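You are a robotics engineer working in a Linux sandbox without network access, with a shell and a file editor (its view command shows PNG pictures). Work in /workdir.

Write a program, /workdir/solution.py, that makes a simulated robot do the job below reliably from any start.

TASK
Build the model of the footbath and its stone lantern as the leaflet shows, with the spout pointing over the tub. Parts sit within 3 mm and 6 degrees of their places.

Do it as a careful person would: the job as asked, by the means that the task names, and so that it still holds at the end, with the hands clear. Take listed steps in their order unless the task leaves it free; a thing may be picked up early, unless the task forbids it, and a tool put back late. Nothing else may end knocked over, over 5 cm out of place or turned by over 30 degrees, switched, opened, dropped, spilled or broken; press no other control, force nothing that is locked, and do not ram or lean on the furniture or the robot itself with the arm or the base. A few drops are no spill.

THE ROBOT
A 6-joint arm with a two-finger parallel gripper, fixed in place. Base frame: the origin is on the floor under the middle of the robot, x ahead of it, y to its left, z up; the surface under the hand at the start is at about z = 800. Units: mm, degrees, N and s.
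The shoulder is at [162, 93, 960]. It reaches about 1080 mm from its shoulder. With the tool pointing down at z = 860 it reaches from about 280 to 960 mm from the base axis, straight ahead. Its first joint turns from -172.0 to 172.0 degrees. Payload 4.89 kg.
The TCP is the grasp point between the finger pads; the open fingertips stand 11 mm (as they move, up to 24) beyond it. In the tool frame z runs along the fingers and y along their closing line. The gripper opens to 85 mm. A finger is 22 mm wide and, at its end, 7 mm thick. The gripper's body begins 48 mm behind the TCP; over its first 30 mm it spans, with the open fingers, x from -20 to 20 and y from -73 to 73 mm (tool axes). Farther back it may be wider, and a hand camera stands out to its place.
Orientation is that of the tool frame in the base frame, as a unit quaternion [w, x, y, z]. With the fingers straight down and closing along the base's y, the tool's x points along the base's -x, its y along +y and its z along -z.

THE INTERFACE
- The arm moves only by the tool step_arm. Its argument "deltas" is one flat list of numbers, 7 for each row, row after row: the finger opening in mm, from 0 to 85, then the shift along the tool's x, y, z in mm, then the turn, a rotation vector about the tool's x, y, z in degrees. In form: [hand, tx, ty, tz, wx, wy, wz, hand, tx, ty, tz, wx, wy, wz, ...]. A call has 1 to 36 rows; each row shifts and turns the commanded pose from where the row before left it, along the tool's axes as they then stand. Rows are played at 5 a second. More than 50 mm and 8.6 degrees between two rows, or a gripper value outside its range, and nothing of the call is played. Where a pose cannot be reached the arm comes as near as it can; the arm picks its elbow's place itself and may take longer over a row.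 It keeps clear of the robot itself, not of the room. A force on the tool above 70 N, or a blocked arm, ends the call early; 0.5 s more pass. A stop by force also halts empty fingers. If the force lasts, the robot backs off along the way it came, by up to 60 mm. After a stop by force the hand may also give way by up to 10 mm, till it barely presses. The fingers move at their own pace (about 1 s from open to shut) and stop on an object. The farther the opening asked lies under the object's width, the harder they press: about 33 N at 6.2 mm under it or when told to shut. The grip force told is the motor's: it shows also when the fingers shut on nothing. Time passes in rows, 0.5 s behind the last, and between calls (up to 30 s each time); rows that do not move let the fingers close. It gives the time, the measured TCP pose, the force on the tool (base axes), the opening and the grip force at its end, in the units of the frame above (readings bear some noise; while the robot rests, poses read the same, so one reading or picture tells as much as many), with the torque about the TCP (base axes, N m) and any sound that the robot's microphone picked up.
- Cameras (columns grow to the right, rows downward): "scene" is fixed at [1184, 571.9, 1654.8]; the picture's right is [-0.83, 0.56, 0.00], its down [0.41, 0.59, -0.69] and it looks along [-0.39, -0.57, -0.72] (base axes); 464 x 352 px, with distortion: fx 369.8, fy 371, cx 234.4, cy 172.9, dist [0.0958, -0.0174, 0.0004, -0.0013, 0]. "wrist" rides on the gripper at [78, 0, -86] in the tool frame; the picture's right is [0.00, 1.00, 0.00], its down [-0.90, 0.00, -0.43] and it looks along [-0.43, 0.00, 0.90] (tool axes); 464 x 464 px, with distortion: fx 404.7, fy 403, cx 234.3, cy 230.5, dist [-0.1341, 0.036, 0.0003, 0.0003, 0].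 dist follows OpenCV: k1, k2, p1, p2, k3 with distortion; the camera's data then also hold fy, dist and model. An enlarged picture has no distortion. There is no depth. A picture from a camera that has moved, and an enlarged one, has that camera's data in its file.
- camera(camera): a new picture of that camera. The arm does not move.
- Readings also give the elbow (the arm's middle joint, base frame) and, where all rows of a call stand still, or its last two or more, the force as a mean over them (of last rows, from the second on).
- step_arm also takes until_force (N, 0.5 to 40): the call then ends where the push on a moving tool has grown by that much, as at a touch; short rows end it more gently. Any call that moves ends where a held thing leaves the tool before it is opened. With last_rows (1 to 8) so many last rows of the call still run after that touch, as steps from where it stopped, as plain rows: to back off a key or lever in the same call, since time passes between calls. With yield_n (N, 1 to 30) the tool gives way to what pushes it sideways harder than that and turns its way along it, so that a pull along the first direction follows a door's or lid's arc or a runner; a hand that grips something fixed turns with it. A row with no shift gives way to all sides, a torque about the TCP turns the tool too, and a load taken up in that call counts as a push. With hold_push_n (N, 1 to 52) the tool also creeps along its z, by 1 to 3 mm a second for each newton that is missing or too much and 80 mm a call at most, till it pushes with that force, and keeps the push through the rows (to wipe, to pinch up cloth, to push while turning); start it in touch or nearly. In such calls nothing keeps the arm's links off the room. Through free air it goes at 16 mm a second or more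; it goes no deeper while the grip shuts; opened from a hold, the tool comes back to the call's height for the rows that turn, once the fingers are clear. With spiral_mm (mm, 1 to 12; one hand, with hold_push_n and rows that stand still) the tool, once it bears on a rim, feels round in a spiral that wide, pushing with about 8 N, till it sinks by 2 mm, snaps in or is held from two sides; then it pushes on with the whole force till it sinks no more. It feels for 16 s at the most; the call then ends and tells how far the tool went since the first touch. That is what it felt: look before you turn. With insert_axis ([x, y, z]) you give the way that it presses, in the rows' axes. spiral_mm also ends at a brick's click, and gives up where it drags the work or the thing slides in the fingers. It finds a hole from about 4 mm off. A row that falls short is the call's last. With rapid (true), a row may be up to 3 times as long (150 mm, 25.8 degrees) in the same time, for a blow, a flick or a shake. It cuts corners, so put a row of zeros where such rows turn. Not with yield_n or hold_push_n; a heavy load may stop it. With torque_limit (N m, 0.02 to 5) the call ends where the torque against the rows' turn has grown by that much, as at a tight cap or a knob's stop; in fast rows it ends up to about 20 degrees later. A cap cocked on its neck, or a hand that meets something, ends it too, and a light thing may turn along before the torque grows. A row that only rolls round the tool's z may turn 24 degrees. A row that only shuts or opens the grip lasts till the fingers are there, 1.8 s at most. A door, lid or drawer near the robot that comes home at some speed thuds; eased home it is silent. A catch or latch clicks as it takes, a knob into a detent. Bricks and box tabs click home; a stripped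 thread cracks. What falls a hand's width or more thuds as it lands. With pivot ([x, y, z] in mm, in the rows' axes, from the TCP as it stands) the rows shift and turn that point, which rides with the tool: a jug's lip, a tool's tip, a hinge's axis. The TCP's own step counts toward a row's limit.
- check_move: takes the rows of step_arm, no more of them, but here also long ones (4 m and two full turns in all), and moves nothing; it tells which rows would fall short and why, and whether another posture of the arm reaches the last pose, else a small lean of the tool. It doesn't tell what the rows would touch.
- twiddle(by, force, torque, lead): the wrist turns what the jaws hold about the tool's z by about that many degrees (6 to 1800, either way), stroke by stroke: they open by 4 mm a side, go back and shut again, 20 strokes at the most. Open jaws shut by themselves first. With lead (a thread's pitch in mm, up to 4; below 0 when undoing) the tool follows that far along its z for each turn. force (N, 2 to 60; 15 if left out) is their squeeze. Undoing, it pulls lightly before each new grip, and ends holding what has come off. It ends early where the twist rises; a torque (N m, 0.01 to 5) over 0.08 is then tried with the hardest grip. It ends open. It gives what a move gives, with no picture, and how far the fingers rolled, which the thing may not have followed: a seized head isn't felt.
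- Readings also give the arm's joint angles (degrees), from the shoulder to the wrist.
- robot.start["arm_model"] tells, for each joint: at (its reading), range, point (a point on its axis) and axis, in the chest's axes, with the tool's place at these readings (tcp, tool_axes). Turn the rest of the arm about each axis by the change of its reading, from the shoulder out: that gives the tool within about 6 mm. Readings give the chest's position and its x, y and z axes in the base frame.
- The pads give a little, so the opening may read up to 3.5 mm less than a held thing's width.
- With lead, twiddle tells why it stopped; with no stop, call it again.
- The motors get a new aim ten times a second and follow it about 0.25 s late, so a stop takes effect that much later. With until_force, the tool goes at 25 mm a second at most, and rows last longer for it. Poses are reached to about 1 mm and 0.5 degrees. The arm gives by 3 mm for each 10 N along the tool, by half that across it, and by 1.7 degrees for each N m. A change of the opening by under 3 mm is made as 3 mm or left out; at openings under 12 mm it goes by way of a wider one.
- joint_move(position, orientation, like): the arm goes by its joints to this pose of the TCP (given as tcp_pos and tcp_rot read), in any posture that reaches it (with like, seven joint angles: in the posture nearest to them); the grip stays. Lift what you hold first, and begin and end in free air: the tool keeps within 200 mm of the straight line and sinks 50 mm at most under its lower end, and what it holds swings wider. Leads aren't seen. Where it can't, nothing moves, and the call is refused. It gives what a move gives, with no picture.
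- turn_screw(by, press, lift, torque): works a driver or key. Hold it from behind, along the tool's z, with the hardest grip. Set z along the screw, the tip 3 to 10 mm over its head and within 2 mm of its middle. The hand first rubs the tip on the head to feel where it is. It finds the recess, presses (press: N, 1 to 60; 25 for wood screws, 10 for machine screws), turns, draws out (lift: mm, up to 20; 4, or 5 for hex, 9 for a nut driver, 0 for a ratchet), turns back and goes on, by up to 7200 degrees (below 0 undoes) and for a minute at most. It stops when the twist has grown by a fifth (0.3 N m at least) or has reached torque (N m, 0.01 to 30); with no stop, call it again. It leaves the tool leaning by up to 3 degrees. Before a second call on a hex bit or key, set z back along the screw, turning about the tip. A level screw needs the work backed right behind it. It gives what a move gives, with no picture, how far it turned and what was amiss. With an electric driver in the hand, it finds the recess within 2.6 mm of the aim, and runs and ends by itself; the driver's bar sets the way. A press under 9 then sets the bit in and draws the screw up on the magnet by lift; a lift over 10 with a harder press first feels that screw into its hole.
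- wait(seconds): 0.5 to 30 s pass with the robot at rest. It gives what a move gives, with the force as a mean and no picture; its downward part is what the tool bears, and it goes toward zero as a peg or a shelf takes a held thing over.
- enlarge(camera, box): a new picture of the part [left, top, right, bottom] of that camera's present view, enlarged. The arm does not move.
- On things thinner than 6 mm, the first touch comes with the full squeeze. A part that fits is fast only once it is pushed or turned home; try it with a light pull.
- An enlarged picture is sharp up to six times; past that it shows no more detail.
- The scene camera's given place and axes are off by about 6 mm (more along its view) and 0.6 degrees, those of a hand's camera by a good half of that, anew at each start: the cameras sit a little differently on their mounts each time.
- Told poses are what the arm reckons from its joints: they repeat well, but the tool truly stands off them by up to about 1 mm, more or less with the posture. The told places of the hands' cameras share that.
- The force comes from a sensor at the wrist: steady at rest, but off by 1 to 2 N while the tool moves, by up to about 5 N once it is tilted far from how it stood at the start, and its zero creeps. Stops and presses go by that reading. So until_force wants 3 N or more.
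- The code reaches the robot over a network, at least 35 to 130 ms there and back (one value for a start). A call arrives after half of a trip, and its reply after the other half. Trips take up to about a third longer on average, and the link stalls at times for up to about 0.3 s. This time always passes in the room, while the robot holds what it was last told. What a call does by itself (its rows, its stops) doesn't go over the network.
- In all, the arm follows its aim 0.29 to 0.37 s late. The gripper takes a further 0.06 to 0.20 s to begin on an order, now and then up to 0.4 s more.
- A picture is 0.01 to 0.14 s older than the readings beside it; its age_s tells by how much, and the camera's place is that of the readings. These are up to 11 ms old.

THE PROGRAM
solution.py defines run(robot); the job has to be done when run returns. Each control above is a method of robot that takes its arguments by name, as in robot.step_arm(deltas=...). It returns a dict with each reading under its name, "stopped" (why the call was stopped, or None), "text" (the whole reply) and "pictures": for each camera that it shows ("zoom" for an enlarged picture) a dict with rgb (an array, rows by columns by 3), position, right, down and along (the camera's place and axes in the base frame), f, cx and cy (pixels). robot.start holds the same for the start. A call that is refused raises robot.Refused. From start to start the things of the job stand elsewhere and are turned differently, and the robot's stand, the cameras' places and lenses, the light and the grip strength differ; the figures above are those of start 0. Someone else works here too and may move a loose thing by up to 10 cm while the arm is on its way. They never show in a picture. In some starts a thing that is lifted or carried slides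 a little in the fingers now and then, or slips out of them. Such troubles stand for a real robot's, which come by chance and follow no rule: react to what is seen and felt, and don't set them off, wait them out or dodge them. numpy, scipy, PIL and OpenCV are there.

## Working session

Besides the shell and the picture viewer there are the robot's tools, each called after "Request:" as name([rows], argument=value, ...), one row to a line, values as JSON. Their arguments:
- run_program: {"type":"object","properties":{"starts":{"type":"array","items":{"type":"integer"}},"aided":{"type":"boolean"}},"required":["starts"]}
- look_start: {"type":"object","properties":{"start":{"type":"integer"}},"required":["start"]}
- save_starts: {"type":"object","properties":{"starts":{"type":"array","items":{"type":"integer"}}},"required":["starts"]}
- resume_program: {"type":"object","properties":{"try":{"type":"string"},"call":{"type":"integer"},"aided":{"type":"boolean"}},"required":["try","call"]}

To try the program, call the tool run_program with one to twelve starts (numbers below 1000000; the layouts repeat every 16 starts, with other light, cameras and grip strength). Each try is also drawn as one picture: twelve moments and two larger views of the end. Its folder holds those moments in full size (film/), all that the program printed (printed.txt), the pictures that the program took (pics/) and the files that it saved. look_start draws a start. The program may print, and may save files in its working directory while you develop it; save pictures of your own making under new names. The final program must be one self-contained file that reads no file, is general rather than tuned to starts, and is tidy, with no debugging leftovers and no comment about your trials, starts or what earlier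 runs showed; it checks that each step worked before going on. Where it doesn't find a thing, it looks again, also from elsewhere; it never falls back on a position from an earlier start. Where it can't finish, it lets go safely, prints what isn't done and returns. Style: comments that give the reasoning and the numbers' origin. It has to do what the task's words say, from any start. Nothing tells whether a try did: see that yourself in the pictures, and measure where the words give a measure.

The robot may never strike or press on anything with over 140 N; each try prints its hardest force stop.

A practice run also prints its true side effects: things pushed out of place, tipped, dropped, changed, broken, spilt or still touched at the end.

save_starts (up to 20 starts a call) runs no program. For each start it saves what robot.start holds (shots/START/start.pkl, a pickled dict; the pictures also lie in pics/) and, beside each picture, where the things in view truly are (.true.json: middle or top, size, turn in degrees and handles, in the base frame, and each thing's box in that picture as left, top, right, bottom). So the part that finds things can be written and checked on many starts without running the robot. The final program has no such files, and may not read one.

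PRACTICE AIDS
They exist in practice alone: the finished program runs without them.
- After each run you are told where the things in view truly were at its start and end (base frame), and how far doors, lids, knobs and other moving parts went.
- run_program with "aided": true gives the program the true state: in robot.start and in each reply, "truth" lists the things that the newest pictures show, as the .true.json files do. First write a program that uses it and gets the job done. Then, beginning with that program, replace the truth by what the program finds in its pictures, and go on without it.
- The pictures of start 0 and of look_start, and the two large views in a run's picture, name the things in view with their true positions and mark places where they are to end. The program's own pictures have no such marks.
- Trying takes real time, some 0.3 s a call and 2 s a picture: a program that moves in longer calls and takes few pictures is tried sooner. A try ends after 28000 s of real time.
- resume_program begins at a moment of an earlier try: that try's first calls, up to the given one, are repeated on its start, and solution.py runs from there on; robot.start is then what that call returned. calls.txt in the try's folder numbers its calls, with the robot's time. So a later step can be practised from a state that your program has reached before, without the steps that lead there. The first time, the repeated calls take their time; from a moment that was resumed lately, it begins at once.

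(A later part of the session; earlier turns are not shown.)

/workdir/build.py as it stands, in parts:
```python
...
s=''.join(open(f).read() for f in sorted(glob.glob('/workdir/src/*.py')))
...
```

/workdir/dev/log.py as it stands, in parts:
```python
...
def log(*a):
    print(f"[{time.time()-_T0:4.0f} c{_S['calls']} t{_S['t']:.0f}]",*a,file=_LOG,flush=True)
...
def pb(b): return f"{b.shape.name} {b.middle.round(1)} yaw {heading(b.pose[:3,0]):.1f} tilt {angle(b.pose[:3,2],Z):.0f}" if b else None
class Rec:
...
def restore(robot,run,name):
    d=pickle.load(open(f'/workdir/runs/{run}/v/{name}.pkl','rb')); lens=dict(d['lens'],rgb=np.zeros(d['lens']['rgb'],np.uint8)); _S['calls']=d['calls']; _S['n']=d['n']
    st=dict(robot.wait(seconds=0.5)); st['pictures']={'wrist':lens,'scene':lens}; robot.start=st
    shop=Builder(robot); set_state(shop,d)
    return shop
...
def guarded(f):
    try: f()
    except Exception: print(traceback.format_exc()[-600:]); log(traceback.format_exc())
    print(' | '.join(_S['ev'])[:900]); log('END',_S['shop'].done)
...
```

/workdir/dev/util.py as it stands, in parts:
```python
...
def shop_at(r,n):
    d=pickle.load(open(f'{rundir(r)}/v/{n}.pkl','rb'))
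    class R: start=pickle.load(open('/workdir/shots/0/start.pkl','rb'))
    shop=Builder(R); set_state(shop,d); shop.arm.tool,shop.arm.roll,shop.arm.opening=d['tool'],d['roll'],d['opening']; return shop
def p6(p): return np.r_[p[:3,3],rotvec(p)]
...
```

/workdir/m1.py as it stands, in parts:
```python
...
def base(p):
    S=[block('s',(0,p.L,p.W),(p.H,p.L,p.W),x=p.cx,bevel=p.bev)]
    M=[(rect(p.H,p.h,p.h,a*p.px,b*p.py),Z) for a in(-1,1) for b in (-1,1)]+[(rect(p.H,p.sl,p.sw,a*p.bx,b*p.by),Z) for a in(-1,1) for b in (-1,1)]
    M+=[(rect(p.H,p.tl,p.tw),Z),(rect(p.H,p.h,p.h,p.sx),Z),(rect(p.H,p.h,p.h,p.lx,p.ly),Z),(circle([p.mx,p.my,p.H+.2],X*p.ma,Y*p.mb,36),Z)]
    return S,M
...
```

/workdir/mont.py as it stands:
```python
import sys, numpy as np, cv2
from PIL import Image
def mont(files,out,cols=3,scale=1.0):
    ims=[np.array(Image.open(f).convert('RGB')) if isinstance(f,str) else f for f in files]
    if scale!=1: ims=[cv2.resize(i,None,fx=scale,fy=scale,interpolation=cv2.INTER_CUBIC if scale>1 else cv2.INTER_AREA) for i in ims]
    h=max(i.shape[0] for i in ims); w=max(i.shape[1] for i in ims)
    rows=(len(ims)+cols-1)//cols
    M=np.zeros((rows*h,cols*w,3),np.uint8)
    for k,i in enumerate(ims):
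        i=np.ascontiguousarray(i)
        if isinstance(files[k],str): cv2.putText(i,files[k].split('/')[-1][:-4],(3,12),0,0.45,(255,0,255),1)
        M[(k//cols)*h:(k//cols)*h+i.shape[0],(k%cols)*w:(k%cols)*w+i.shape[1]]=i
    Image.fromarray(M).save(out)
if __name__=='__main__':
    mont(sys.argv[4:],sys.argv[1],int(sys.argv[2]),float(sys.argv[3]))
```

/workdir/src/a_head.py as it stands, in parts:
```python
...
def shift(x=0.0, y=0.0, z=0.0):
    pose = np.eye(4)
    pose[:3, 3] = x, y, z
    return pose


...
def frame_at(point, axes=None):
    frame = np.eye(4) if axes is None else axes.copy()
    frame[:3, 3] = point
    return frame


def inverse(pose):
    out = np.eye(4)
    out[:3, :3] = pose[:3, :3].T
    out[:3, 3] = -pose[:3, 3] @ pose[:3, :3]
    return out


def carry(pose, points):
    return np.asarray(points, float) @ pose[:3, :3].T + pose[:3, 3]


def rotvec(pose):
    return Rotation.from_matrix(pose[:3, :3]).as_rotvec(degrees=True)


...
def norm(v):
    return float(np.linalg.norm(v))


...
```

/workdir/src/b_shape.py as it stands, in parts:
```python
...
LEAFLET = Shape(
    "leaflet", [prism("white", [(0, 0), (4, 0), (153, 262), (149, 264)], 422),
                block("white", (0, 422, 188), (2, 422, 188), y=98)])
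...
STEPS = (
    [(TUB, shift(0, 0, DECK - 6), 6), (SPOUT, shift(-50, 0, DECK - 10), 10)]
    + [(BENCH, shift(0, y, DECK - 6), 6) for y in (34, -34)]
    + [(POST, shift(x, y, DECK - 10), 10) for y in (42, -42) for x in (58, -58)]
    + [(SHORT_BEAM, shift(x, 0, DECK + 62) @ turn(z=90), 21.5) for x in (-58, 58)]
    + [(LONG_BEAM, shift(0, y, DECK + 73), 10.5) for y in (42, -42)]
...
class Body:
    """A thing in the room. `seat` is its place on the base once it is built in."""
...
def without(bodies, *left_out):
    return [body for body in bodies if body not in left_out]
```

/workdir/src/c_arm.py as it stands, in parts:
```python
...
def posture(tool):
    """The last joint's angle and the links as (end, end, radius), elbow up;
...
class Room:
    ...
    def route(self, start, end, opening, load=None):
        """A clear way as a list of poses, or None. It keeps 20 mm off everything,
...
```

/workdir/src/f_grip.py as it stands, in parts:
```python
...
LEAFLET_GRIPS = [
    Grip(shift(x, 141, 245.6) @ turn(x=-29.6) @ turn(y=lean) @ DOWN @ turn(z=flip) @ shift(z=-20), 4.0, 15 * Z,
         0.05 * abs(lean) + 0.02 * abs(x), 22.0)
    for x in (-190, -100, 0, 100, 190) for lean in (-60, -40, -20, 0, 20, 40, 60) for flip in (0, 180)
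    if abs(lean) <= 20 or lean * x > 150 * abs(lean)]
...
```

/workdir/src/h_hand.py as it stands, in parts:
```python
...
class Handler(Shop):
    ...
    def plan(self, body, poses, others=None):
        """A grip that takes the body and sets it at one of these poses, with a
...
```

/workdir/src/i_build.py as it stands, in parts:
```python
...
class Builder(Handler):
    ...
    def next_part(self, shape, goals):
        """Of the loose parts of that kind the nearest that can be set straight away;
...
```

```bash
cd /workdir && cat src/i_build.py dev/log.py dev/util.py build.py ed.py show.py crop.py t19.py; ls runs | tail -30; df -h /workdir | tail -1
```

```text
# --------------------------------------------------------------- building

# Where to try a joint, nearest first: each takes an error of about 1 mm. The camera
# judges least well along the tool's x.
PROBES = sorted(((1.5 * (i + j / 2), 1.3 * j, 0) for i in range(-4, 5) for j in range(-2, 3)),
                key=lambda at: np.hypot(at[0], 1.6 * at[1]))
ATTEMPTS = 14       # for each step; a part that lies upside down behind the leaflet takes four


class Builder(Handler):
    """Sets the parts into the model."""

    def __init__(self, robot):
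        super().__init__(robot)
        self.done = 0       # how many of the STEPS

    def model(self):
        return [self.base] + [body for body in self.bodies if body.seat is not None]

    def aim(self, seat, depth):
        """With the part just over its seat, measures both in one picture, so that the
        camera's and the arm's errors cancel. Returns the tool pose that seats it."""
        goal = self.base.pose @ seat
        self.follow(between(self.arm.tool, shift(z=depth + 4) @ goal @ inverse(self.held.pose), 12))
        corners = carry(goal, self.held.shape.corners)
        view = self.eyes.close(np.vstack([corners, corners + (depth + 4) * Z]), 15)
        part = self.look_in_hand(view)
        move = refine(self.model(), view, [part], frame_at(goal[:3, 3]), (0.7, 0.7, 0.2, 0.02, 0.02, 0.2))
        return move @ goal @ inverse(self.held.pose)

    def feel_in(self, tool, depth):
        """Lowers the part into its joint. Returns how far it stays above its seat."""
        arm = self.arm
        arm.line(shift(z=depth + 3) @ tool)
        proud = self.lower(tool, 4)
        if proud < 1.2:
            return proud
        if self.held.shape is not ROOF:     # rubbed round, the roof would tip between the pads
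            arm.play([], still=3, hold_push_n=10, spiral_mm=2.5, insert_axis=[float(n) for n in -arm.tool[2, :3]])
            self.check_hold()
            arm.line(shift(z=0.5 + 0.3 * max(0.0, arm.force[2])) @ arm.tool)
            force = 6
        elif proud < depth - 1:
            force = 12
        else:
            return proud
        return self.lower(shift(z=tool[2, 3] - arm.tool[2, 3]) @ arm.tool, force)

    def insert(self, seat, depth):
        """Sets the held part into its seat on the base."""
        arm, model = self.arm, self.model()
        self.go(shift(z=APPROACH) @ self.base.pose @ seat @ inverse(self.held.pose))
        part = self.look_in_hand()
        move = refine(model, self.eyes.wide(), [part], frame_at(self.base.middle), (1, 1, 0.2, 0.02, 0.02, 0.3))
        for body in model:
            body.pose = move @ body.pose
        rim = 0.0
        for probe in PROBES[:19 if part.shape is ROOF else 5]:
            tool = self.aim(seat, depth)
            if Room(self.bodies).gap(shift(z=2) @ tool, self.grip.width) == 0:
                raise Trouble("it has slid too far between the pads")
            proud = self.feel_in(shift(*carry(turn(z=heading(tool[:3, 0])), probe)) @ tool, depth)
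            # It is home when it bears at the seat's height, or the joint's depth under where it met the rim.
            if proud < max(2.5, min(rim - depth + 1.5, depth - 2)):
                return
            rim = max(rim, proud)
            arm.line(shift(z=max(2, depth + 4 - proud)) @ arm.tool, 8, 0)
        raise Trouble("it did not go into its joint")

    def sits(self, body):
        """Whether a picture from here shows the part at its seat, within the joint's play."""
        view, others = self.eyes.close(body.corners, 15), without(self.bodies, body)
        move = refine([body], view, others, frame_at(body.middle), (1, 1, 0.3, 0.7, 0.7, 1.5))
        return support(Body(body.shape, move @ body.pose), view, others) > SURE

    def next_part(self, shape, goals):
        """Of the loose parts of that kind the nearest that can be set straight away;
        but first of all one that has fallen on the base."""
        if shape in self.missing():
            self.sweep(self.last_seen, lambda: shape not in self.missing(), fallen=True)
        parts = sorted((body for body in self.loose() if body.shape is shape),
                       key=lambda body: norm(body.middle - self.base.middle))
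        if not parts:
            raise Lost("it was not found")
        return next((body for body in parts if self.base.overhangs(body.corners).any() or self.plan(body, goals)),
                    parts[0])

    def try_step(self, shape, seat, depth):
        """Does the step, or the next thing that it needs. Returns whether the part sits."""
        goals = [self.base.pose @ seat @ like for like in shape.likes]
        body = self.next_part(shape, goals)
        if not self.make_way(lambda bodies: self.plan(body, goals, bodies)):
            pose = self.stopover(body, goals, self.bodies)
            if pose is None:
                pose = self.stopover(body, goals, without(self.bodies, self.leaflet))
            if pose is None or not self.make_way(lambda bodies: self.plan(body, [pose], bodies)):
                raise Lost("the hand cannot get at it")
            self.set_down(self.take(body, [pose]))
            return False
        seat = inverse(self.base.pose) @ self.take(body, goals)
        self.insert(seat, depth)
        body = self.let_go()
        body.pose = self.base.pose @ seat
        if not self.sits(body) and not (self.face(body.middle, 240) and self.sits(body)):
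            self.forget(body)
            raise Trouble("it is not seen in its place")
        body.seat = seat
        return True

    def recover(self, trouble):
        """Frees the hand, and forgets what can no longer be trusted."""
        arm = self.arm
        if isinstance(trouble, Dropped):
            self.held, self.last_seen = None, arm.tool[:3, 3] * (1, 1, 0) + TABLE * Z
        if arm.tool[2, 3] < TABLE + 150:
            arm.line(shift(z=30) @ arm.tool, 10, until_force=15)
        if self.held:
            self.put_away()
        elif isinstance(trouble, Bumped):
            here = arm.tool[:3, 3] * (1, 1, 0) + TABLE * Z
            for body in self.loose():
                if norm(body.middle - here) < 90 + body.shape.radius and not self.rack.overhangs(body.corners).all():
                    self.forget(body)
            self.sweep(here, lambda: not self.missing(), fallen=True)

    def persist(self, action):
        """Repeats the action till it returns true, putting right what goes wrong."""
        trouble = None
        for _ in range(ATTEMPTS):
            try:
                if trouble:
                    self.recover(trouble)
                    trouble = None
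                if action():
                    return
            except Lost:
                raise
            except Trouble as new_trouble:
                trouble = new_trouble
        raise trouble or Trouble("it took too many attempts")

    def build(self):
        self.survey()
        for step in STEPS:
            self.persist(lambda: self.try_step(*step))
            self.done += 1

    def return_leaflet(self):
        """Slides the leaflet toward where it stood. Returns whether it is there, to 20 mm at each corner."""
        if lengths(self.leaflet.corners - carry(self.leaflet_home, LEAFLET.corners)).max() < 20:
            return True
        self.slide_leaflet(self.leaflet_home)
        return False

    def tidy_up(self):
        if self.held:
            self.recover(None)
        if self.table:
            self.persist(self.return_leaflet)
            self.face(self.base.middle + 60 * Z, 380)


def run(robot):
    builder = Builder(robot)
    try:
        builder.build()
        print("The footbath and its lantern are built.")
    except (Trouble, robot.Refused) as trouble:
        print(f"Stopped, as {trouble}. Not set:", ", ".join(shape.name for shape in KIT[builder.done:]))
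    try:
        builder.tidy_up()
    except (Trouble, robot.Refused) as trouble:
        print(f"Not tidied up, as {trouble}.")
import pickle,time,traceback,json,os,copy
np.set_printoptions(precision=2,suppress=True,linewidth=200)
_LOG=open('log.txt','w'); _T0=time.time(); _S={'n':0,'calls':0,'t':0,'shop':None,'ev':[]}
os.makedirs('v',exist_ok=True)
SH={s.name:s for s in KIT+[BASE,RACK,LEAFLET]}
def log(*a):
    print(f"[{time.time()-_T0:4.0f} c{_S['calls']} t{_S['t']:.0f}]",*a,file=_LOG,flush=True)
def p6(p): return np.r_[p[:3,3],rotvec(p)]
def pb(b): return f"{b.shape.name} {b.middle.round(1)} yaw {heading(b.pose[:3,0]):.1f} tilt {angle(b.pose[:3,2],Z):.0f}" if b else None
class Rec:
    def __init__(s,r): s.r=r; s.start=r.start; s.Refused=r.Refused; s.last=r.start
    def __getattr__(s,n):
        f=getattr(s.r,n)
        def g(**k):
            out=f(**k); _S['calls']+=1; _S['t']=out.get('time_s',_S['t']); s.last=out
            if out.get('truth'): _S['truth']=out['truth']
            if n not in('camera','enlarge'):
                opt={a:b for a,b in k.items() if a not in('deltas','insert_axis')}
                if opt or out['stopped'] or out.get('sound'): log('   ',n,len(k.get('deltas',[]))//7,opt,'->',(out['stopped'] or '-').split(';')[0][:110].replace('the force on the tool changed by as much as was asked','touch'),'tcp',np.array(out['tcp_pos']),'F',np.array(out.get('mean force',out['ft_force'])),'op',out['opening'],out.get('sound',''),[l for l in out['text'].split('\n') if l.split(':')[0] not in out and l.strip()] or '')
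            return out
        return g
def wrap(owner,name,after,before=None):
    f=getattr(owner,name) if owner else globals()[name]
    def g(*a,**k):
        if before: before(*a,**k)
        t=time.time(); r=f(*a,**k)
        if after: after(r,time.time()-t,*a,**k)
        return r
    setattr(owner,name,g) if owner else globals().__setitem__(name,g)
def state(sh):
    e=sh.eyes
    return dict(told=e.told_mount,mount=e.mount,tint=e.tint,opening=sh.arm.opening,asked=sh.arm.asked,tool=sh.arm.tool,roll=sh.arm.roll,bodies=[(b.shape.name,b.pose,b.seat) for b in sh.bodies],held=sh.held and (sh.held.shape.name,sh.held.pose),
      grip=getattr(sh,'grip',None) and vars(sh.grip),calls=_S['calls'],n=_S['n'],done=getattr(sh,'done',0),home=sh.leaflet_home,table=sh.table and (sh.table.shape.solids[0].rings,sh.table.pose),last_seen=sh.last_seen,centre=sh.centre,lens={k:(v if k!='rgb' else v.shape) for k,v in e.lens.items()})
def _v(r,dt,eyes,picture):
    _S['n']+=1; r.n=_S['n']; sh=_S['shop']
    _S['tr']=_S.get('truth'); p=dict(picture); p['rgb']=cv2.imencode('.png',picture['rgb'])[1]
    pickle.dump(dict(state(sh),p=p,vtool=r.tool,truth=_S.pop('truth',None)),open(f'v/{r.n}.pkl','wb'))
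wrap(Eyes,'_view',_v)
wrap(Shop,'__init__',lambda r,dt,s,robot:_S.__setitem__('shop',s))
wrap(None,'search',lambda r,dt,shape,rest,spot,reach,view,others:log(f'  search v{view.n}',shape.name,spot[:2].round(),round(reach),f'-> {r[0]:.2f}',pb(r[1]) if r[0]>.3 else '',f'{dt:.1f}s'))
wrap(Shop,'face',lambda r,dt,s,point,distance,*a,**k:log('face',point.round(),distance,r,f'roll {s.arm.roll} {dt:.1f}s next v{_S["n"]+1} missing {len(s.missing())}'))
wrap(Shop,'calibrate',lambda r,dt,s:log('calib',p6(inverse(s.eyes.told_mount)@s.eyes.mount),pb(s.base)))
wrap(Shop,'find_leaflet',lambda r,dt,s,g:log('leaflet',p6(inverse(s.base.pose)@s.leaflet.pose)[[0,1,5]],'vs guess',p6(inverse(g)@s.leaflet.pose)[[0,1,5]],f'v{_S["n"]}',true_of(s.leaflet)))
def dump(shop): pickle.dump(state(shop),open(f'v/c{_S["calls"]}.pkl','wb'))
def set_state(shop,d):
    e=shop.eyes; e.told_mount,e.mount,e.tint=d['told'],d['mount'],d['tint']; shop.arm.asked=d['asked']; shop.bodies=[]
    for n,p,seat in d['bodies']:
        b=Body(SH[n],p); b.seat=seat; shop.bodies.append(b)
        if n in('base','rack','leaflet'): setattr(shop,n,b)
    shop.centre,shop.last_seen,shop.leaflet_home,shop.done=d['centre'],d['last_seen'],d['home'],d['done']
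    if d['table']: shop.table=Body(Shape('table',[Solid('wood',d['table'][0])]),d['table'][1])
    if d['held']: shop.held=Body(SH[d['held'][0]],d['held'][1])
    if d['grip']: shop.grip=copy.copy(LEAFLET_GRIPS[0]); vars(shop.grip).update(d['grip'])
def restore(robot,run,name):
    d=pickle.load(open(f'/workdir/runs/{run}/v/{name}.pkl','rb')); lens=dict(d['lens'],rgb=np.zeros(d['lens']['rgb'],np.uint8)); _S['calls']=d['calls']; _S['n']=d['n']
    st=dict(robot.wait(seconds=0.5)); st['pictures']={'wrist':lens,'scene':lens}; robot.start=st
    shop=Builder(robot); set_state(shop,d)
    return shop
def _ref(r,dt,bodies,view,others,frame,sigma,*a,**k):
    if _S['shop'].held and bodies[0].shape is BASE: log(f'  refine v{view.n}',bodies[0].shape.name,p6(inverse(frame)@r@frame),'sup %.2f'%support(Body(bodies[0].shape,r@bodies[0].pose),view,others+bodies[1:]),f'{dt:.1f}s')
wrap(None,'refine',_ref)
wrap(Handler,'plan',lambda r,dt,s,body,poses,*a:(not a or dt>3) and log('plan',pb(body),r and (f'w {r[0].width} at {r[0].pose[:3,3]} lean {[round(angle((p@r[0].pose)[:3,2],-Z)) for p in (body.pose,r[1])]} cost {r[0].cost:.2f} rolls {[round(posture(p@r[0].pose)[0]) for p in (body.pose,r[1])]}'),f'{dt:.1f}s'))
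def _tr(r,dt,body,view,others,reach,yaw):
    if view.n==_S['n'] and body in _S['shop'].bodies: log(f'  track v{view.n} {r[0]:.2f}',pb(r[1]),'moved',r[1].middle-body.middle,true_of(r[1]))
wrap(None,'track',_tr)
wrap(Handler,'take',lambda r,dt,s,body,poses:(log('took; opening',s.arm.opening,'held vs grip',p6(s.held.pose@s.grip.pose)),dump(s)))
wrap(Handler,'lower',lambda r,dt,s,tool,force:log(f'  lower {force}: proud {r:.1f} off',(s.arm.tool-tool)[:2,3]))
_TN={'tub':'model tub','bench':'model bench','post':'model post','spout':'bamboo spout','gable':'white gable','roof':'model roof','light box':'stone light box','base':'model base'}
def true_of(b):
    c=[t for t in _S.get('tr') or [] if t['name']==_TN.get(b.shape.name,b.shape.name)]
    if not c: return ''
    t=min(c,key=lambda t:norm(t['centre']-b.middle)); return f"TRUE off {(t['centre']-b.middle).round(1)} tilt {t['tilt']} (mine {angle(b.pose[:3,2],Z):.0f})"
wrap(None,'track_in_hand',lambda r,dt,part,view,others,frame:log(f'  inhand v{view.n}',p6(inverse(view.tool)@r[1].pose@_S['shop'].grip.pose),'sup %.2f'%support(r[1],view,others),true_of(r[1]),f'{dt:.1f}s'))
_sup=support
def support(*a): _S['sup']=_sup(*a); return _S['sup']
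wrap(Builder,'sits',lambda r,dt,s,b:log(f'SITS v{_S["n"]}',b.shape.name,r,'%.2f'%_S['sup'],true_of(b)))
def event(*a): log('EVENT',*a); _S['ev'].append(f"{_S['shop'].done}:c{_S['calls']} "+' '.join(map(str,a))[:60])
wrap(Builder,'try_step',None,lambda s,shape,*a:(log('STEP',s.done,shape.name),dump(s)))
wrap(Builder,'recover',None,lambda s,t:(event(repr(t)),dump(s)))
wrap(Handler,'slide_leaflet',None,lambda s,pose:event('slide',(inverse(s.leaflet_home)@pose)[0,3].round()))
wrap(Handler,'set_down',None,lambda s,pose:event('park',pb(Body(s.held.shape,pose))))
wrap(Handler,'stopover',lambda r,dt,s,b,*a:log('stopover',pb(b),'->',r is not None and pb(Body(b.shape,r)),f'{dt:.1f}s'))
wrap(Handler,'leaflet_grip',lambda r,dt,s,*a:log('leaflet grip',r and (r.pose[:3,3],r.pose[:3,2]),f'{dt:.1f}s'))
_run=run
def guarded(f):
    try: f()
    except Exception: print(traceback.format_exc()[-600:]); log(traceback.format_exc())
    print(' | '.join(_S['ev'])[:900]); log('END',_S['shop'].done)
def run(robot): guarded(lambda:_run(Rec(robot)))
import glob,pickle,json,time,sys
for _f in sorted(glob.glob('/workdir/src/*.py')): exec(compile(open(_f).read(),_f,'exec'))
sys.path.insert(0,'/workdir')
from mont import mont
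NAMES={'model tub':TUB,'model bench':BENCH,'model post':POST,'bamboo spout':SPOUT,'short beam':SHORT_BEAM,'long beam':LONG_BEAM,'white gable':GABLE,'model roof':ROOF,'steam vent':VENT,'stone pillar':PILLAR,'stone light box':LIGHT_BOX,'stone hat':HAT}
SHAPES={s.name:s for s in KIT+[BASE,RACK,LEAFLET]}
def truebody(t):
    s=NAMES[t['name']]; return Body(s,shift(*t['centre'][:2],t['foot_top_z'][0])@turn(z=t['yaw'])@shift(-s.middle[0],0,0))
def truth(s): return [truebody(t) for t in json.load(open(f'/workdir/shots/{s%16}/pics/000_scene.true.json'))['things']]
def overlay(view,bodies,others=(),k=2,text=None):
    o=cv2.resize(np.clip(view.rgb*(125/np.median(view.rgb)).clip(1,1.8),0,255).astype(np.uint8),None,fx=k,fy=k,interpolation=cv2.INTER_CUBIC)
    for b in bodies:
        p,a,sure=view.outline(b,[x for x in list(bodies)+list(others) if x is not b])
        for q,s in zip(view.project(p),sure): cv2.circle(o,tuple(np.round(q*k+(k-1)/2).astype(int)),k,(0,255,0) if s else (255,0,255),-1)
    if text: cv2.putText(o,text,(4,16*k),0,0.55*k,(255,255,0),k)
    return o
np.set_printoptions(precision=2,suppress=True,linewidth=200)
def mk(t):
    b=Body(SHAPES[t[0]],t[1]); b.seat=t[2] if len(t)>2 else None; return b
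def rundir(r): return sorted(glob.glob(f'/workdir/runs/{r}*'))[-1] if not glob.glob(f'/workdir/runs/{r}') else f'/workdir/runs/{r}'
def load(r,n):
    d=pickle.load(open(f'{rundir(r)}/v/{n}.pkl','rb'))
    if type(d) is tuple:
        p,mount,corr,op,tint,bodies,held,tr=d; d=dict(p=p,vtool=camera_pose(p)@inverse(mount),mount=mount@corr,opening=op,tint=tint,bodies=bodies,held=held,truth=tr)
    p=d['p']; p['rgb']=cv2.imdecode(p['rgb'],1); v=View(p,d['vtool'],d['mount'],d['opening'],d['tint']); v.n=n; v.truth=d['truth']; v.opening=d['opening']; v.d=d
    v.bodies=[mk(t) for t in d['bodies']]; v.held=d['held'] and Body(SHAPES[d['held'][0]],v.tool@d['held'][1]); return v
_L=open('/workdir/dev/log.py').read(); import copy; SH=SHAPES; exec(_L[_L.index('def set_state'):_L.index('def restore')]); exec(_L[_L.index('def pb('):_L.index('class Rec')])
def shop_at(r,n):
    d=pickle.load(open(f'{rundir(r)}/v/{n}.pkl','rb'))
    class R: start=pickle.load(open('/workdir/shots/0/start.pkl','rb'))
    shop=Builder(R); set_state(shop,d); shop.arm.tool,shop.arm.roll,shop.arm.opening=d['tool'],d['roll'],d['opening']; return shop
def p6(p): return np.r_[p[:3,3],rotvec(p)]
def paintmap(v): 
    m=(np.dstack([v.paint(['brown','red']),v.paint(['white','green','yellow']),v.paint(['slate','stone','water'])])*255).astype(np.uint8)
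    c=v.cover(v.bodies,True); m[c]=m[c]//3+60; return m
import sys,glob
s=''.join(open(f).read() for f in sorted(glob.glob('/workdir/src/*.py')))
for d in sys.argv[1:]: s+='\n\n'+open(f'/workdir/dev/{d}.py').read()
open('/workdir/solution.py','w').write(s)
# undefined-name check
import symtable,builtins
top=symtable.symtable(s,'solution.py','exec'); known={x.get_name() for x in top.get_symbols() if x.is_assigned() or x.is_imported()}|set(dir(builtins))
def walk(t):
    for x in t.get_symbols():
        if x.is_global() and x.is_referenced() and x.get_name() not in known: print('UNDEFINED',x.get_name(),'in',t.get_name())
    for c in t.get_children(): walk(c)
walk(top); print('built',s.count('\n'),'lines')
def sub(path,old,new):
    s=open('/workdir/'+path).read(); assert s.count(old)==1,(path,s.count(old),old[:80]); open('/workdir/'+path,'w').write(s.replace(old,new))
def cut(path,a,b,new):
    s=open('/workdir/'+path).read(); assert s.count(a)==1,(path,s.count(a),a); i=s.index(a); j=s.index(b,i+1) if b else len(s); open('/workdir/'+path,'w').write(s[:i]+new+s[j:])
# show.py run cols scale n[p|r] ...   (p: paint map, r: raw)
exec(open('/workdir/dev/util.py').read())
ims=[]
for a in sys.argv[4:]:
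    run=sys.argv[1]
    if ':' in a: run,a=a.split(':')
    v=load(run,int(a.rstrip('pr')))
    ims.append(paintmap(v) if a[-1]=='p' else overlay(v,[] if a[-1]=='r' else v.bodies+[v.held]*bool(v.held),k=1,text=a))
mont(ims,'/workdir/view/a.png',int(sys.argv[2]),float(sys.argv[3]))
# crop.py run:n:cx:cy:half ...
exec(open('/workdir/dev/util.py').read())
ims=[]
for a in sys.argv[2:]:
    run,n,cx,cy,h=a.split(':'); v=load(run,int(n)); cx,cy,h=int(cx),int(cy),int(h); k=400/(2*h)
    M=np.array([[k,0,200-k*cx],[0,k,200-k*cy]]); o=cv2.warpAffine(v.rgb,M,(400,400),flags=cv2.INTER_CUBIC); o=(255*(o/255)**.7).astype(np.uint8)
    B=v.bodies+[v.held]*bool(v.held)
    for b in B:
        p,_,sure=v.outline(b,without(B,b))
        for q,s in zip(v.project(p),sure): cv2.circle(o,tuple(np.round(M@[*q,1]).astype(int)),1,(0,255,0) if s else (255,0,255),-1)
    ims.append(o)
mont(ims,'/workdir/view/a.png',int(sys.argv[1]),1)
# kinematic dry run of the whole job: no pictures, perfect arm
import sys; ARG=sys.argv[1:]; sys.argv=sys.argv[:1]
exec(open('t7.py').read())
def dry(shop,out):
    arm=shop.arm
    def play(poses,still=2,**k):
        if poses: arm.tool=list(poses)[-1]; arm.roll=(posture(arm.tool) or [0])[0]
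        arm.opening=arm.asked if not(shop.grip and arm.asked<shop.grip.width and arm.asked==max(0,shop.grip.width-SQUEEZE)) else shop.grip.width
    arm.play=play; shop.look_again=lambda *a:True; shop.sits=lambda b:True; shop.look_in_hand=lambda *a:None
    def lower(tool,f): arm.tool=shift(z=5)@tool
    shop.lower=lower
    def insert(seat,depth):
        t=shop.base.pose@seat@inverse(shop.held.pose); shop.go(shift(z=50)@t); arm.tool=t; lean=angle(t[:3,2],-Z)
        if lean>25: out.append(f'{shop.held.shape.name} lean {lean:.0f}')
    shop.insert=insert
    def fl(g): n=sum(shop.face(carry(g,(x,-100,0)),470) for x in(-170,170)); n<2 and out.append(f'views{n}')
    shop.find_leaflet=fl
    for name,f in dict(slide_leaflet=lambda p:f'{shop.done}:slide {(inverse(shop.leaflet_home)@p)[0,3]:.0f}',set_down=lambda p:f'{shop.done}:park {pb(Body(shop.held.shape,p))}',recover=lambda t:f'{shop.done}:{t!r}').items():
        def g(a,name=name,f=f): out.append(f(a)); return getattr(Builder,name)(shop,a)
        setattr(shop,name,g)
def full(s):
    shop=offline(s); shop.leaflet_home=shop.leaflet.pose
    corners = carry(inverse(shop.base.pose), np.vstack([body.corners for body in shop.bodies]))
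    shop.table = Body(Shape("table", [block("wood", *((z, *np.ptp(corners, axis=0)[:2]) for z in (-1, 0)))]), shop.base.pose @ shift(*middle_of(corners)[:2]))
    return shop
for s in ARG:
    shop=full(int(s)); out=[]; dry(shop,out); shop.survey=lambda:None; T=time.time()
    try: shop.build(); shop.tidy_up()
    except Trouble as e: out.append(f'FAIL {shop.done} {e!r}')
    print(s,'%.0fs'%(time.time()-T),' | '.join(out)[:600],flush=True)
013_start6
013_start7
013_start8
013_start9
014_start1
014_start12
015_start1
016_start1
017_start1
018_start1
019_start1
020_start12
020_start13
020_start14
020_start17
020_start2
020_start5
021_start1
021_start12
021_start13
021_start2
021_start5
022_start13
023_start13
024_start13
025_start13
026_start1
026_start12
026_start2
026_start7
/dev/vda        252G  3.4G   78G   5% /
```

```bash
cd /workdir && grep -v "search" runs/026_start2/log.txt | tail -40 | cut -c1-250; sed -n 76,92p runs/026_start2/calls.txt | cut -c1-300; cat t7.py; cat dev/try2.py
```

```text
[ 204 c121 t222] EVENT slide 268.0
[ 204 c121 t222] leaflet grip (array([202.86, 148.57, 258.92]), array([-0.64, -0.38, -0.67])) 0.0s
[ 208 c123 t232]     step_arm 11 {'until_force': 5} -> - tcp [ 344.4  161.3 1146.3] F [ 4.1  1.  -1.2] op 48.0  
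[ 210 c126 t237] EVENT Bumped('the fingers did not close on its sides')
[ 210 c126 t237] STEP 1 spout
[ 211 c126 t237] plan spout [ 725.9 -532.7  820. ] yaw 154.5 tilt 0 None 0.4s
[ 218 c126 t237] leaflet grip (array([202.86, 148.57, 258.92]), array([-0.64, -0.38, -0.67])) 0.0s
[ 218 c126 t237] EVENT slide 268.0
[ 218 c126 t237] leaflet grip (array([202.86, 148.57, 258.92]), array([-0.64, -0.38, -0.67])) 0.0s
[ 223 c128 t246]     step_arm 11 {'until_force': 5} -> - tcp [ 344.4  161.3 1146.3] F [ 4.2  0.9 -1.2] op 48.3  
[ 225 c131 t251] EVENT Bumped('the fingers did not close on its sides')
[ 225 c131 t251] STEP 1 spout
[ 225 c131 t251] plan spout [ 725.9 -532.7  820. ] yaw 154.5 tilt 0 None 0.3s
[ 232 c131 t251] leaflet grip (array([202.86, 148.57, 258.92]), array([-0.64, -0.38, -0.67])) 0.0s
[ 232 c131 t251] EVENT slide 268.0
[ 232 c131 t251] leaflet grip (array([202.86, 148.57, 258.92]), array([-0.64, -0.38, -0.67])) 0.0s
[ 236 c133 t260]     step_arm 11 {'until_force': 5} -> - tcp [ 344.4  161.3 1146.3] F [ 4.1  0.8 -1.3] op 47.7  
[ 238 c136 t265] EVENT Bumped('the fingers did not close on its sides')
[ 238 c136 t265] STEP 1 spout
[ 239 c136 t265] plan spout [ 725.9 -532.7  820. ] yaw 154.5 tilt 0 None 0.4s
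[ 246 c136 t265] leaflet grip (array([202.86, 148.57, 258.92]), array([-0.64, -0.38, -0.67])) 0.0s
[ 246 c136 t265] EVENT slide 268.0
[ 246 c136 t265] leaflet grip (array([202.86, 148.57, 258.92]), array([-0.64, -0.38, -0.67])) 0.0s
[ 250 c138 t274]     step_arm 11 {'until_force': 5} -> - tcp [ 344.4  161.3 1146.3] F [ 3.9  0.8 -1.5] op 48.3  
[ 252 c141 t279] EVENT Bumped('the fingers did not close on its sides')
[ 252 c141 t279] STEP 1 spout
[ 253 c141 t279] plan spout [ 725.9 -532.7  820. ] yaw 154.5 tilt 0 None 0.3s
[ 260 c141 t279] leaflet grip (array([202.86, 148.57, 258.92]), array([-0.64, -0.38, -0.67])) 0.0s
[ 260 c141 t279] EVENT slide 268.0
[ 260 c141 t279] leaflet grip (array([202.86, 148.57, 258.92]), array([-0.64, -0.38, -0.67])) 0.0s
[ 263 c143 t288]     step_arm 11 {'until_force': 5} -> - tcp [ 344.4  161.3 1146.3] F [ 4.1  0.8 -1. ] op 47.7  
[ 265 c146 t292] EVENT Bumped('the fingers did not close on its sides')
[ 265 c146 t292] STEP 1 spout
[ 266 c146 t292] plan spout [ 725.9 -532.7  820. ] yaw 154.5 tilt 0 None 0.3s
[ 273 c146 t292] leaflet grip (array([202.86, 148.57, 258.92]), array([-0.64, -0.38, -0.67])) 0.0s
[ 273 c146 t292] EVENT slide 268.0
[ 273 c146 t292] leaflet grip (array([202.86, 148.57, 258.92]), array([-0.64, -0.38, -0.67])) 0.0s
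[ 277 c148 t301]     step_arm 11 {'until_force': 5} -> - tcp [ 344.4  161.3 1146.3] F [ 3.8  0.7 -1.5] op 48.0  
[ 282 c153 t311] face [625. -40. 869.] 380 True roll -23.4 2.4s next v47 missing 0
[ 282 c153 t311] END 1
76 100.9 s enlarge
77 102.2 s step_arm
78 104.5 s step_arm
79 105.9 s step_arm
80 107.9 s step_arm
81 108.0 s enlarge
82 120.9 s step_arm
83 121.8 s step_arm
84 123.8 s step_arm
85 125.8 s step_arm
86 126.6 s step_arm
87 133.7 s step_arm
88 134.5 s step_arm
89 136.4 s step_arm
90 138.2 s step_arm
91 139.0 s step_arm
92 146.4 s step_arm
exec(open('dev/util.py').read())
def offline(s):
    class R: start=pickle.load(open(f'/workdir/shots/{s}/start.pkl','rb'))
    shop=Builder(R); shop.arm.tool=shift(z=80)@shop.arm.tool
    for t in pickle.load(open('/workdir/layouts.pkl','rb'))[s]:
        b=mk(t); shop.bodies.append(b)
        if t[0] in('base','rack','leaflet'): setattr(shop,t[0],b)
    return shop
for s in sys.argv[1:]:
  shop=offline(int(s)); out=[]; T=time.time()
  for shape,seat,depth in STEPS:
    body=min((b for b in shop.bodies if b.shape is shape and b.seat is None),key=lambda b:norm(b.middle-shop.base.middle))
    t=time.time(); f=shop.plan(body,[shop.base.pose@seat@l for l in shape.likes]); t1=time.time()
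    if f:
        g,goal=f; shop.arm.asked=shop.arm.opening=g.opening; h=body.pose@g.pose@shift(z=-50); r1=shop.route(h); shop.arm.tool=shift(z=50)@body.pose@g.pose
        shop.bodies.remove(body); shop.held=Body(shape,inverse(g.pose)); r2=shop.route(shift(z=50)@goal@g.pose); shop.held=None; shop.bodies.append(body); shop.arm.tool=goal@g.pose@shift(z=-50); shop.arm.roll=posture(shop.arm.tool)[0]
        lean=angle(g.pose[:3,2],-Z)
        if lean>20 or not r1 or not r2: out.append(f'{shape.name} lean {lean:.0f}'+(' NOROUTE1' if not r1 else '')+(' NOROUTE2' if not r2 else ''))
    else:
        shop.bodies.remove(shop.leaflet); f=shop.plan(body,[shop.base.pose@seat@l for l in shape.likes]); shop.bodies.append(shop.leaflet)
        out.append(f'{shape.name} NOPLAN {body.middle[:2].round()} r{norm((body.middle-SHOULDER)[:2]):.0f} pickable={bool(shop.plan(body,[body.pose]))} w/o leaflet={bool(f)}')
    body.pose=shop.base.pose@seat; body.seat=seat
  print(s,'leaflet',shop.leaflet.corners[[3,7],:2].round().ravel(),'%.0fs'%(time.time()-T)); [print('    ',o) for o in out]
def run(robot):
    robot=Rec(robot); shop=restore(robot,'015_start1/state13.pkl',Builder)
    try:
        for k,(shape,seat,depth) in list(enumerate(STEPS))[13:]:
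            log('STEP',k,shape.name)
            body,proud=shop.build_step(shape,seat,depth)
            v=shop.eyes.wide(); print(k,shape.name,'proud %.1f'%proud,'sup %.2f'%support(body,v,without(shop.bodies,body)),'v',v.n); dump(shop,f'state{k+1}.pkl')
            if proud>4 and shape is not ROOF: break
    except Exception: print(traceback.format_exc()[-300:])
```

```bash
cd /workdir && ls runs/026_start2/v | grep c | head -20; cat > dev/cm.py <<'E'
def run(robot):
    robot=Rec(robot); shop=restore(robot,'026_start2','c81')
    def f():
        arm=shop.arm
        g=[g for g in LEAFLET_GRIPS if norm(g.pose[:3,3]-(202.86,148.57,258.92))<1]
        for grip in g:
            tool=shop.leaflet.pose@grip.pose
            r=shop.route(tool@shift(z=-50))
            log('grip',tool[:3,3],posture(tool)[0],r and len(r))
            if not r: continue
            r=r[::2]+[r[-1],tool]
            steps=[inverse(a)@b for a,b in zip([arm.tool]+r,r)]
            rows=[float(n) for s in steps for n in (48,*s[:3,3],*rotvec(s))]
            out=robot.r.check_move(deltas=rows); log(out['text']); log([k for k in out]); log(np.array([p[:3,3] for p in r]))
            r=shop.route(tool@shift(z=-50)); arm.asked=48
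            steps=[inverse(a)@b for a,b in zip([arm.tool]+r,r)]
            for k in range(0,len(steps),36):
                rows=[float(n) for s in steps[k:k+36] for n in (48,*s[:3,3],*rotvec(s))]
                out=robot.r.step_arm(deltas=rows); log(out['text']); log([k for k in out])
    guarded(f)
E
python3 build.py log cm
```

```text
c101.pkl
c106.pkl
c111.pkl
c116.pkl
c121.pkl
c126.pkl
c131.pkl
c136.pkl
c141.pkl
c146.pkl
c64.pkl
c71.pkl
c81.pkl
c86.pkl
c91.pkl
c96.pkl
built 1899 lines
```

Request:
resume_program(try="026_start2", call=81, aided=true)

```text
start 2: the program ran to its end; ended at 117 s after 5 calls; force stops 0; side effects: none; picture: runs/027_start2/film.png
truly, at the start (base frame, mm): model tub middle [821.0, -160.0, 808.0], turned 77.0 degrees; model bench middle [675.0, -213.0, 813.0], turned 28.0 degrees; model bench middle [772.0, -80.0, 813.0], turned -7.0 degrees; model post middle [670.0, -460.0, 855.0], turned 90.0 degrees; model post middle [670.0, -410.0, 855.0], turned 90.0 degrees; model post middle [670.0, -360.0, 855.0], turned 90.0 degrees; model post middle [670.0, -310.0, 855.0], turned 90.0 degrees; bamboo spout middle [726.0, -533.0, 820.0], turned 155.0 degrees; short beam middle [763.0, 425.0, 805.0], turned 141.0 degrees; white gable middle [715.0, -435.0, 833.0], turned 90.0 degrees; short beam middle [750.0, 192.0, 805.0], turned 91.0 degrees; white gable middle [715.0, -335.0, 833.0], turned 90.0 degrees; long beam middle [826.0, 221.0, 805.0], turned 95.0 degrees; long beam middle [818.0, 45.0, 805.0], turned 74.0 degrees; long beam middle [639.0, 415.0, 805.0], turned -82.0 degrees; model roof middle [635.0, 204.0, 827.0], turned 88.0 degrees
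truly, at the end (base frame, mm): model tub middle [626.0, -62.0, 820.0], turned 90.0 degrees; model bench middle [675.0, -213.0, 813.0], turned 28.0 degrees; model bench middle [772.0, -80.0, 813.0], turned -7.0 degrees; model post middle [670.0, -460.0, 855.0], turned 90.0 degrees; model post middle [670.0, -410.0, 855.0], turned 90.0 degrees; model post middle [670.0, -360.0, 855.0], turned 90.0 degrees; model post middle [670.0, -310.0, 855.0], turned 90.0 degrees; bamboo spout middle [726.0, -533.0, 820.0], turned 155.0 degrees; short beam middle [763.0, 425.0, 805.0], turned 141.0 degrees; white gable middle [715.0, -435.0, 833.0], turned 90.0 degrees; short beam middle [750.0, 192.0, 805.0], turned 91.0 degrees; white gable middle [715.0, -335.0, 833.0], turned 90.0 degrees; long beam middle [826.0, 221.0, 805.0], turned 95.0 degrees; long beam middle [818.0, 45.0, 805.0], turned 74.0 degrees; long beam middle [639.0, 415.0, 805.0], turned -82.0 degrees; model roof middle [635.0, 204.0, 827.0], turned 88.0 degrees
```

```bash
cd /workdir && cut -c1-500 runs/027_start2/log.txt
```

```text
[  55 c82 t109]     wait 0 {'seconds': 0.5} -> - tcp [625.4 -61.7 895.3] F [ 0.98 -0.28 -0.74] op 48.0  
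[  55 c82 t109] grip [ 328.08  160.77 1058.9 ] -37.04554492308688 33
[  55 c82 t109] would fall short: row 15, 16, 17, 18, 19 (row 15: the arm would meet the robot's body; short by 15.0 mm and 6.0 degrees; another posture of the arm reaches the last pose)
[  55 c82 t109] ['stopped', 'text', 'would fall short', 'truth', 'pictures']
[  55 c82 t109] [[ 625.4   -61.7   931.69]
 [ 625.4   -61.7  1004.46]
 [ 625.4   -61.7  1077.23]
 [ 625.4   -61.7  1150.  ]
 [ 599.    -40.51 1150.  ]
 [ 572.6   -19.32 1150.  ]
 [ 546.2     1.87 1150.  ]
 [ 519.79   23.06 1150.  ]
 [ 493.39   44.24 1150.  ]
 [ 466.99   65.43 1150.  ]
 [ 440.59   86.62 1150.  ]
 [ 414.19  107.81 1150.  ]
 [ 387.79  129.   1150.  ]
 [ 361.38  150.19 1150.  ]
 [ 334.98  171.38 1150.  ]
 [ 308.58  192.57 1150.  ]
 [ 308.58  192.57 1092.2 ]
 [ 308.58  192.57 1092.2 ]
 [ 328.08  160.77 1058.9 ]]
[  58 c82 t109] time_s: 115.8
tcp_pos: [345.4, 160.4, 1149.0]
tcp_rot: [0.015, -0.459, 0.81, -0.364]
ft_force: [4.1, 0.7, -1.5]
moment: [-0.21, 0.36, -0.38]
opening: 48.0
grip_force: 0.0
joint angles: [34.6, -21.7, 0.0, 115.2, 90.9, 132.6, -23.5]
elbow: [-72.9, -83.9, 1355.1]
out of reach, approached as far as the arm can: row 29 (row 29: the arm would meet the robot's body; short by 16.0 mm and 7.0 degrees)
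joints allow a turn about the tool's z of: [190.0, -150.0]
chest position: [-0.1, 0.1, 959.9]
chest axes: [[1.0, 0.0, 0.0], [0.0, 1.0, 0.0], [0.0, 0.0, 1.0]]
[  58 c82 t109] ['stopped', 'text', 'time_s', 'tcp_pos', 'tcp_rot', 'ft_force', 'moment', 'opening', 'grip_force', 'joint angles', 'elbow', 'out of reach, approached as far as the arm can', "joints allow a turn about the tool's z of", 'chest position', 'chest axes', 'truth', 'pictures']
[  59 c82 t109] grip [ 328.08  160.77 1058.9 ] 142.95445507691315 19
[  59 c82 t109] would fall short: row 1, 2, 3, 4, 5, 6, 7, 8, 9, 10, 11 (row 1: the arm would meet the robot's body; short by 35.0 mm and 0.0 degrees; another posture of the arm reaches the last pose)
[  59 c82 t109] ['stopped', 'text', 'would fall short', 'truth', 'pictures']
[  59 c82 t109] [[ 625.4   -61.7   931.69]
 [ 625.4   -61.7  1004.46]
 [ 625.4   -61.7  1077.23]
 [ 625.4   -61.7  1150.  ]
 [ 562.04  -10.85 1150.  ]
 [ 498.67   40.01 1150.  ]
 [ 435.31   90.86 1150.  ]
 [ 371.94  141.71 1150.  ]
 [ 308.58  192.57 1150.  ]
 [ 308.58  192.57 1092.2 ]
 [ 308.58  192.57 1092.2 ]
 [ 328.08  160.77 1058.9 ]]
[  60 c82 t109] time_s: 117.0
tcp_pos: [344.7, 161.1, 1149.7]
tcp_rot: [0.014, -0.459, 0.811, -0.363]
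ft_force: [4.2, 0.5, -1.5]
moment: [-0.18, 0.36, -0.37]
opening: 48.0
grip_force: 0.0
joint angles: [34.7, -21.7, 0.0, 115.0, 90.6, 132.6, -23.3]
elbow: [-72.9, -83.9, 1355.1]
out of reach, approached as far as the arm can: row 1 (row 1: the arm would meet the robot's body; short by 35.0 mm and 0.0 degrees)
joints allow a turn about the tool's z of: [190.0, -150.0]
chest position: [-0.1, 0.1, 959.9]
chest axes: [[1.0, 0.0, 0.0], [0.0, 1.0, 0.0], [0.0, 0.0, 1.0]]
[  60 c82 t109] ['stopped', 'text', 'time_s', 'tcp_pos', 'tcp_rot', 'ft_force', 'moment', 'opening', 'grip_force', 'joint angles', 'elbow', 'out of reach, approached as far as the arm can', "joints allow a turn about the tool's z of", 'chest position', 'chest axes', 'truth', 'pictures']
[  60 c82 t109] END 1
```

```bash
cd /workdir && export OMP_NUM_THREADS=1 OPENBLAS_NUM_THREADS=1; grep -n "SITS\|END" runs/026_start7/log.txt | tail -5 | cut -c1-150; ls runs/026_start7/v | grep -v c | sort -n | tail -2;  ls runs/026_start12/v | grep -v c | sort -n | tail -1; grep "EVENT\|leaflet \[" runs/026_start1/log.txt | cut -c1-170 | head -40; python3 show.py 026_start1 3 1 180r 182r 026_start7:$(ls runs/026_start7/v | grep -v c | sort -n | tail -1 | cut -d. -f1)r
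```

```text
337:[ 626 c373 t666] SITS v142 steam vent True 0.92 
352:[ 663 c390 t697] SITS v148 stone pillar True 0.94 
367:[ 700 c407 t729] SITS v154 light box True 0.82 
382:[ 736 c424 t760] SITS v160 stone hat True 0.91 
391:[ 762 c435 t798] END 20
161.pkl
162.pkl
169.pkl
[   7 c7 t11] leaflet [ 23.79 132.1    1.5 ] vs guess [  1.79 -27.9    1.5 ] v3 
[  26 c23 t39] leaflet [ 22.26 134.77   1.82] vs guess [2.  6.  0.5] v11 
[ 109 c91 t142] EVENT Dropped('it left the fingers')
[ 491 c320 t561] EVENT slide -3.0
[ 511 c331 t588] leaflet [ 20.94 134.86   0.5 ] vs guess [2.  0.  0.5] v131 
[ 511 c331 t588] EVENT Trouble('no grip on it is clear')
[ 513 c331 t588] EVENT slide 27.0
[ 527 c338 t606] EVENT park roof [618.7 330.  826.2] yaw 120.0 tilt 0
[ 557 c357 t648] leaflet [ 48.68 135.27   0.  ] vs guess [-0. -0.  0.] v137 
[ 557 c357 t648] EVENT Trouble('no grip on it is clear')
[ 559 c357 t648] EVENT slide -3.0
[ 575 c368 t675] leaflet [ 22.28 135.28   1.  ] vs guess [4. 0. 1.] v139 
[ 575 c368 t675] EVENT Trouble('no grip on it is clear')
[ 577 c368 t675] EVENT slide 27.0
[ 594 c379 t702] leaflet [ 46.92 134.26   0.  ] vs guess [-2.  0.  0.] v141 
[ 597 c381 t708] EVENT Trouble('no grip on it is clear')
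[ 601 c382 t710] EVENT slide -63.0
[ 614 c389 t731] EVENT park stone pillar [ 498.3 -309.9  822.8] yaw 60.0 tilt 0
[ 642 c405 t765] leaflet [-38.86 136.99   0.5 ] vs guess [2.  2.  0.5] v147 
[ 643 c405 t765] EVENT Trouble('no grip on it is clear')
[ 645 c405 t765] EVENT slide -93.0
[ 662 c412 t791] EVENT park stone pillar [ 498.2 -349.9  822.8] yaw 60.0 tilt 0
[ 689 c428 t826] leaflet [-70.03 133.96   0.5 ] vs guess [ 2.  -0.   0.5] v152 
[1003 c511 t992] EVENT Trouble('it is not seen in its place')
[1159 c623 t1229] EVENT slide 0.0
[1180 c634 t1258] leaflet [ 21.15 131.48   1.6 ] vs guess [-0.  -2.  -0.5] v234 
```

View /workdir/view/a.png

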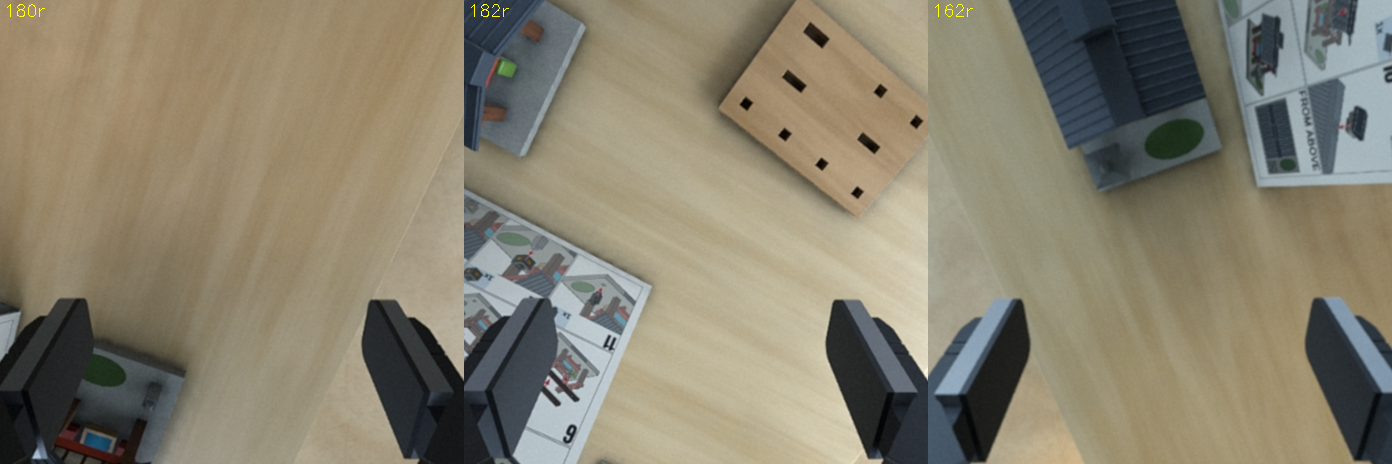

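```bash
cd /workdir && export OMP_NUM_THREADS=1 OPENBLAS_NUM_THREADS=1; grep -n "c320 \|c331 \|c379 \|c381 " runs/026_start1/log.txt | cut -c1-200; cat > t20.py <<'E'
exec(open('dev/util.py').read())
shop=shop_at('026_start1','c320')
shape,seat,depth=STEPS[shop.done]; goals=[shop.base.pose@seat@l for l in shape.likes]
body=shop.next_part(shape,goals); print(pb(body)); others=without(shop.bodies,shop.leaflet)
foot = carry(shop.leaflet_home, (0, 98, 0))
for dy in (-8,-4,0,4,8):
  print(dy,[int(bool(shop.plan(body,goals,others+[Body(LEAFLET,frame_at(foot, shop.base.pose) @ shift(a, -98+dy))]))) for a in range(-180,181,30)])
print(p6(inverse(frame_at(foot, shop.base.pose) @ shift(0, -98))@shop.leaflet.pose))
E
python3 t20.py
```

```text
289:[ 489 c320 t561] SITS v129 gable True 0.99 TRUE off [ 0.4 -0.1 -0.8] tilt 0 (mine 0)
290:[ 489 c320 t561] STEP 14 long beam
291:[ 490 c320 t561] plan long beam [882.7 339.9 805.5] yaw 93.4 tilt 0 None 0.3s
292:[ 491 c320 t561] leaflet grip (array([-196.84,  150.28,  261.94]), array([ 0.34, -0.46, -0.82])) 0.1s
293:[ 491 c320 t561] EVENT slide -3.0
294:[ 491 c320 t561] leaflet grip (array([-196.84,  150.28,  261.94]), array([ 0.34, -0.46, -0.82])) 0.0s
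299:[ 511 c331 t588] leaflet [ 20.94 134.86   0.5 ] vs guess [2.  0.  0.5] v131 
300:[ 511 c331 t588] plan long beam [882.7 339.9 805.5] yaw 93.4 tilt 0 None 0.3s
301:[ 511 c331 t588] EVENT Trouble('no grip on it is clear')
302:[ 511 c331 t588] STEP 14 long beam
303:[ 511 c331 t588] plan long beam [882.7 339.9 805.5] yaw 93.4 tilt 0 None 0.3s
304:[ 513 c331 t588] leaflet grip (array([-196.84,  150.28,  261.94]), array([ 0.34, -0.46, -0.82])) 0.1s
305:[ 513 c331 t588] EVENT slide 27.0
306:[ 513 c331 t588] plan roof [609.3 331.  826.3] yaw 92.0 tilt 0 w 24.0 at [ 0.  0. 60.] lean [0, 0] cost 1.26 rolls [-73, -101] 0.2s
307:[ 514 c331 t588] plan roof [609.3 331.  826.3] yaw 92.0 tilt 0 w 24.0 at [ 0.  0. 60.] lean [0, 0] cost 1.26 rolls [-73, -101] 0.1s
347:[ 594 c379 t702] leaflet [ 46.92 134.26   0.  ] vs guess [-2.  0.  0.] v141 
348:[ 594 c379 t702] plan long beam [882.7 339.9 805.5] yaw 93.4 tilt 0 w 16.0 at [-42.73   0.    30.26] lean [23, 22] cost 5.24 rolls [-88, -117] 0.2s
349:[ 597 c381 t708]   track v142 0.99 long beam [883.1 340.3 805.5] yaw 93.5 tilt 0 moved [0.39 0.41 0.03] TRUE off [-0.1 -0.3 -0.5] tilt 0 (mine 0)
350:[ 597 c381 t708] plan long beam [883.1 340.3 805.5] yaw 93.5 tilt 0 None 0.2s
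351:[ 597 c381 t708] EVENT Trouble('no grip on it is clear')
long beam [882.7 339.9 805.5] yaw 93.4 tilt 0
-8 [1, 1, 1, 1, 1, 1, 1, 1, 1, 1, 1, 1, 1]
-4 [1, 1, 1, 1, 1, 1, 1, 1, 1, 1, 1, 1, 1]
0 [1, 1, 1, 1, 1, 0, 1, 1, 1, 1, 0, 1, 0]
4 [1, 1, 1, 1, 0, 0, 0, 0, 0, 0, 0, 0, 0]
8 [1, 1, 1, 1, 0, 0, 0, 0, 0, 0, 0, 0, 0]
[ 3.17  0.05  0.01 -0.    0.    1.85]
```

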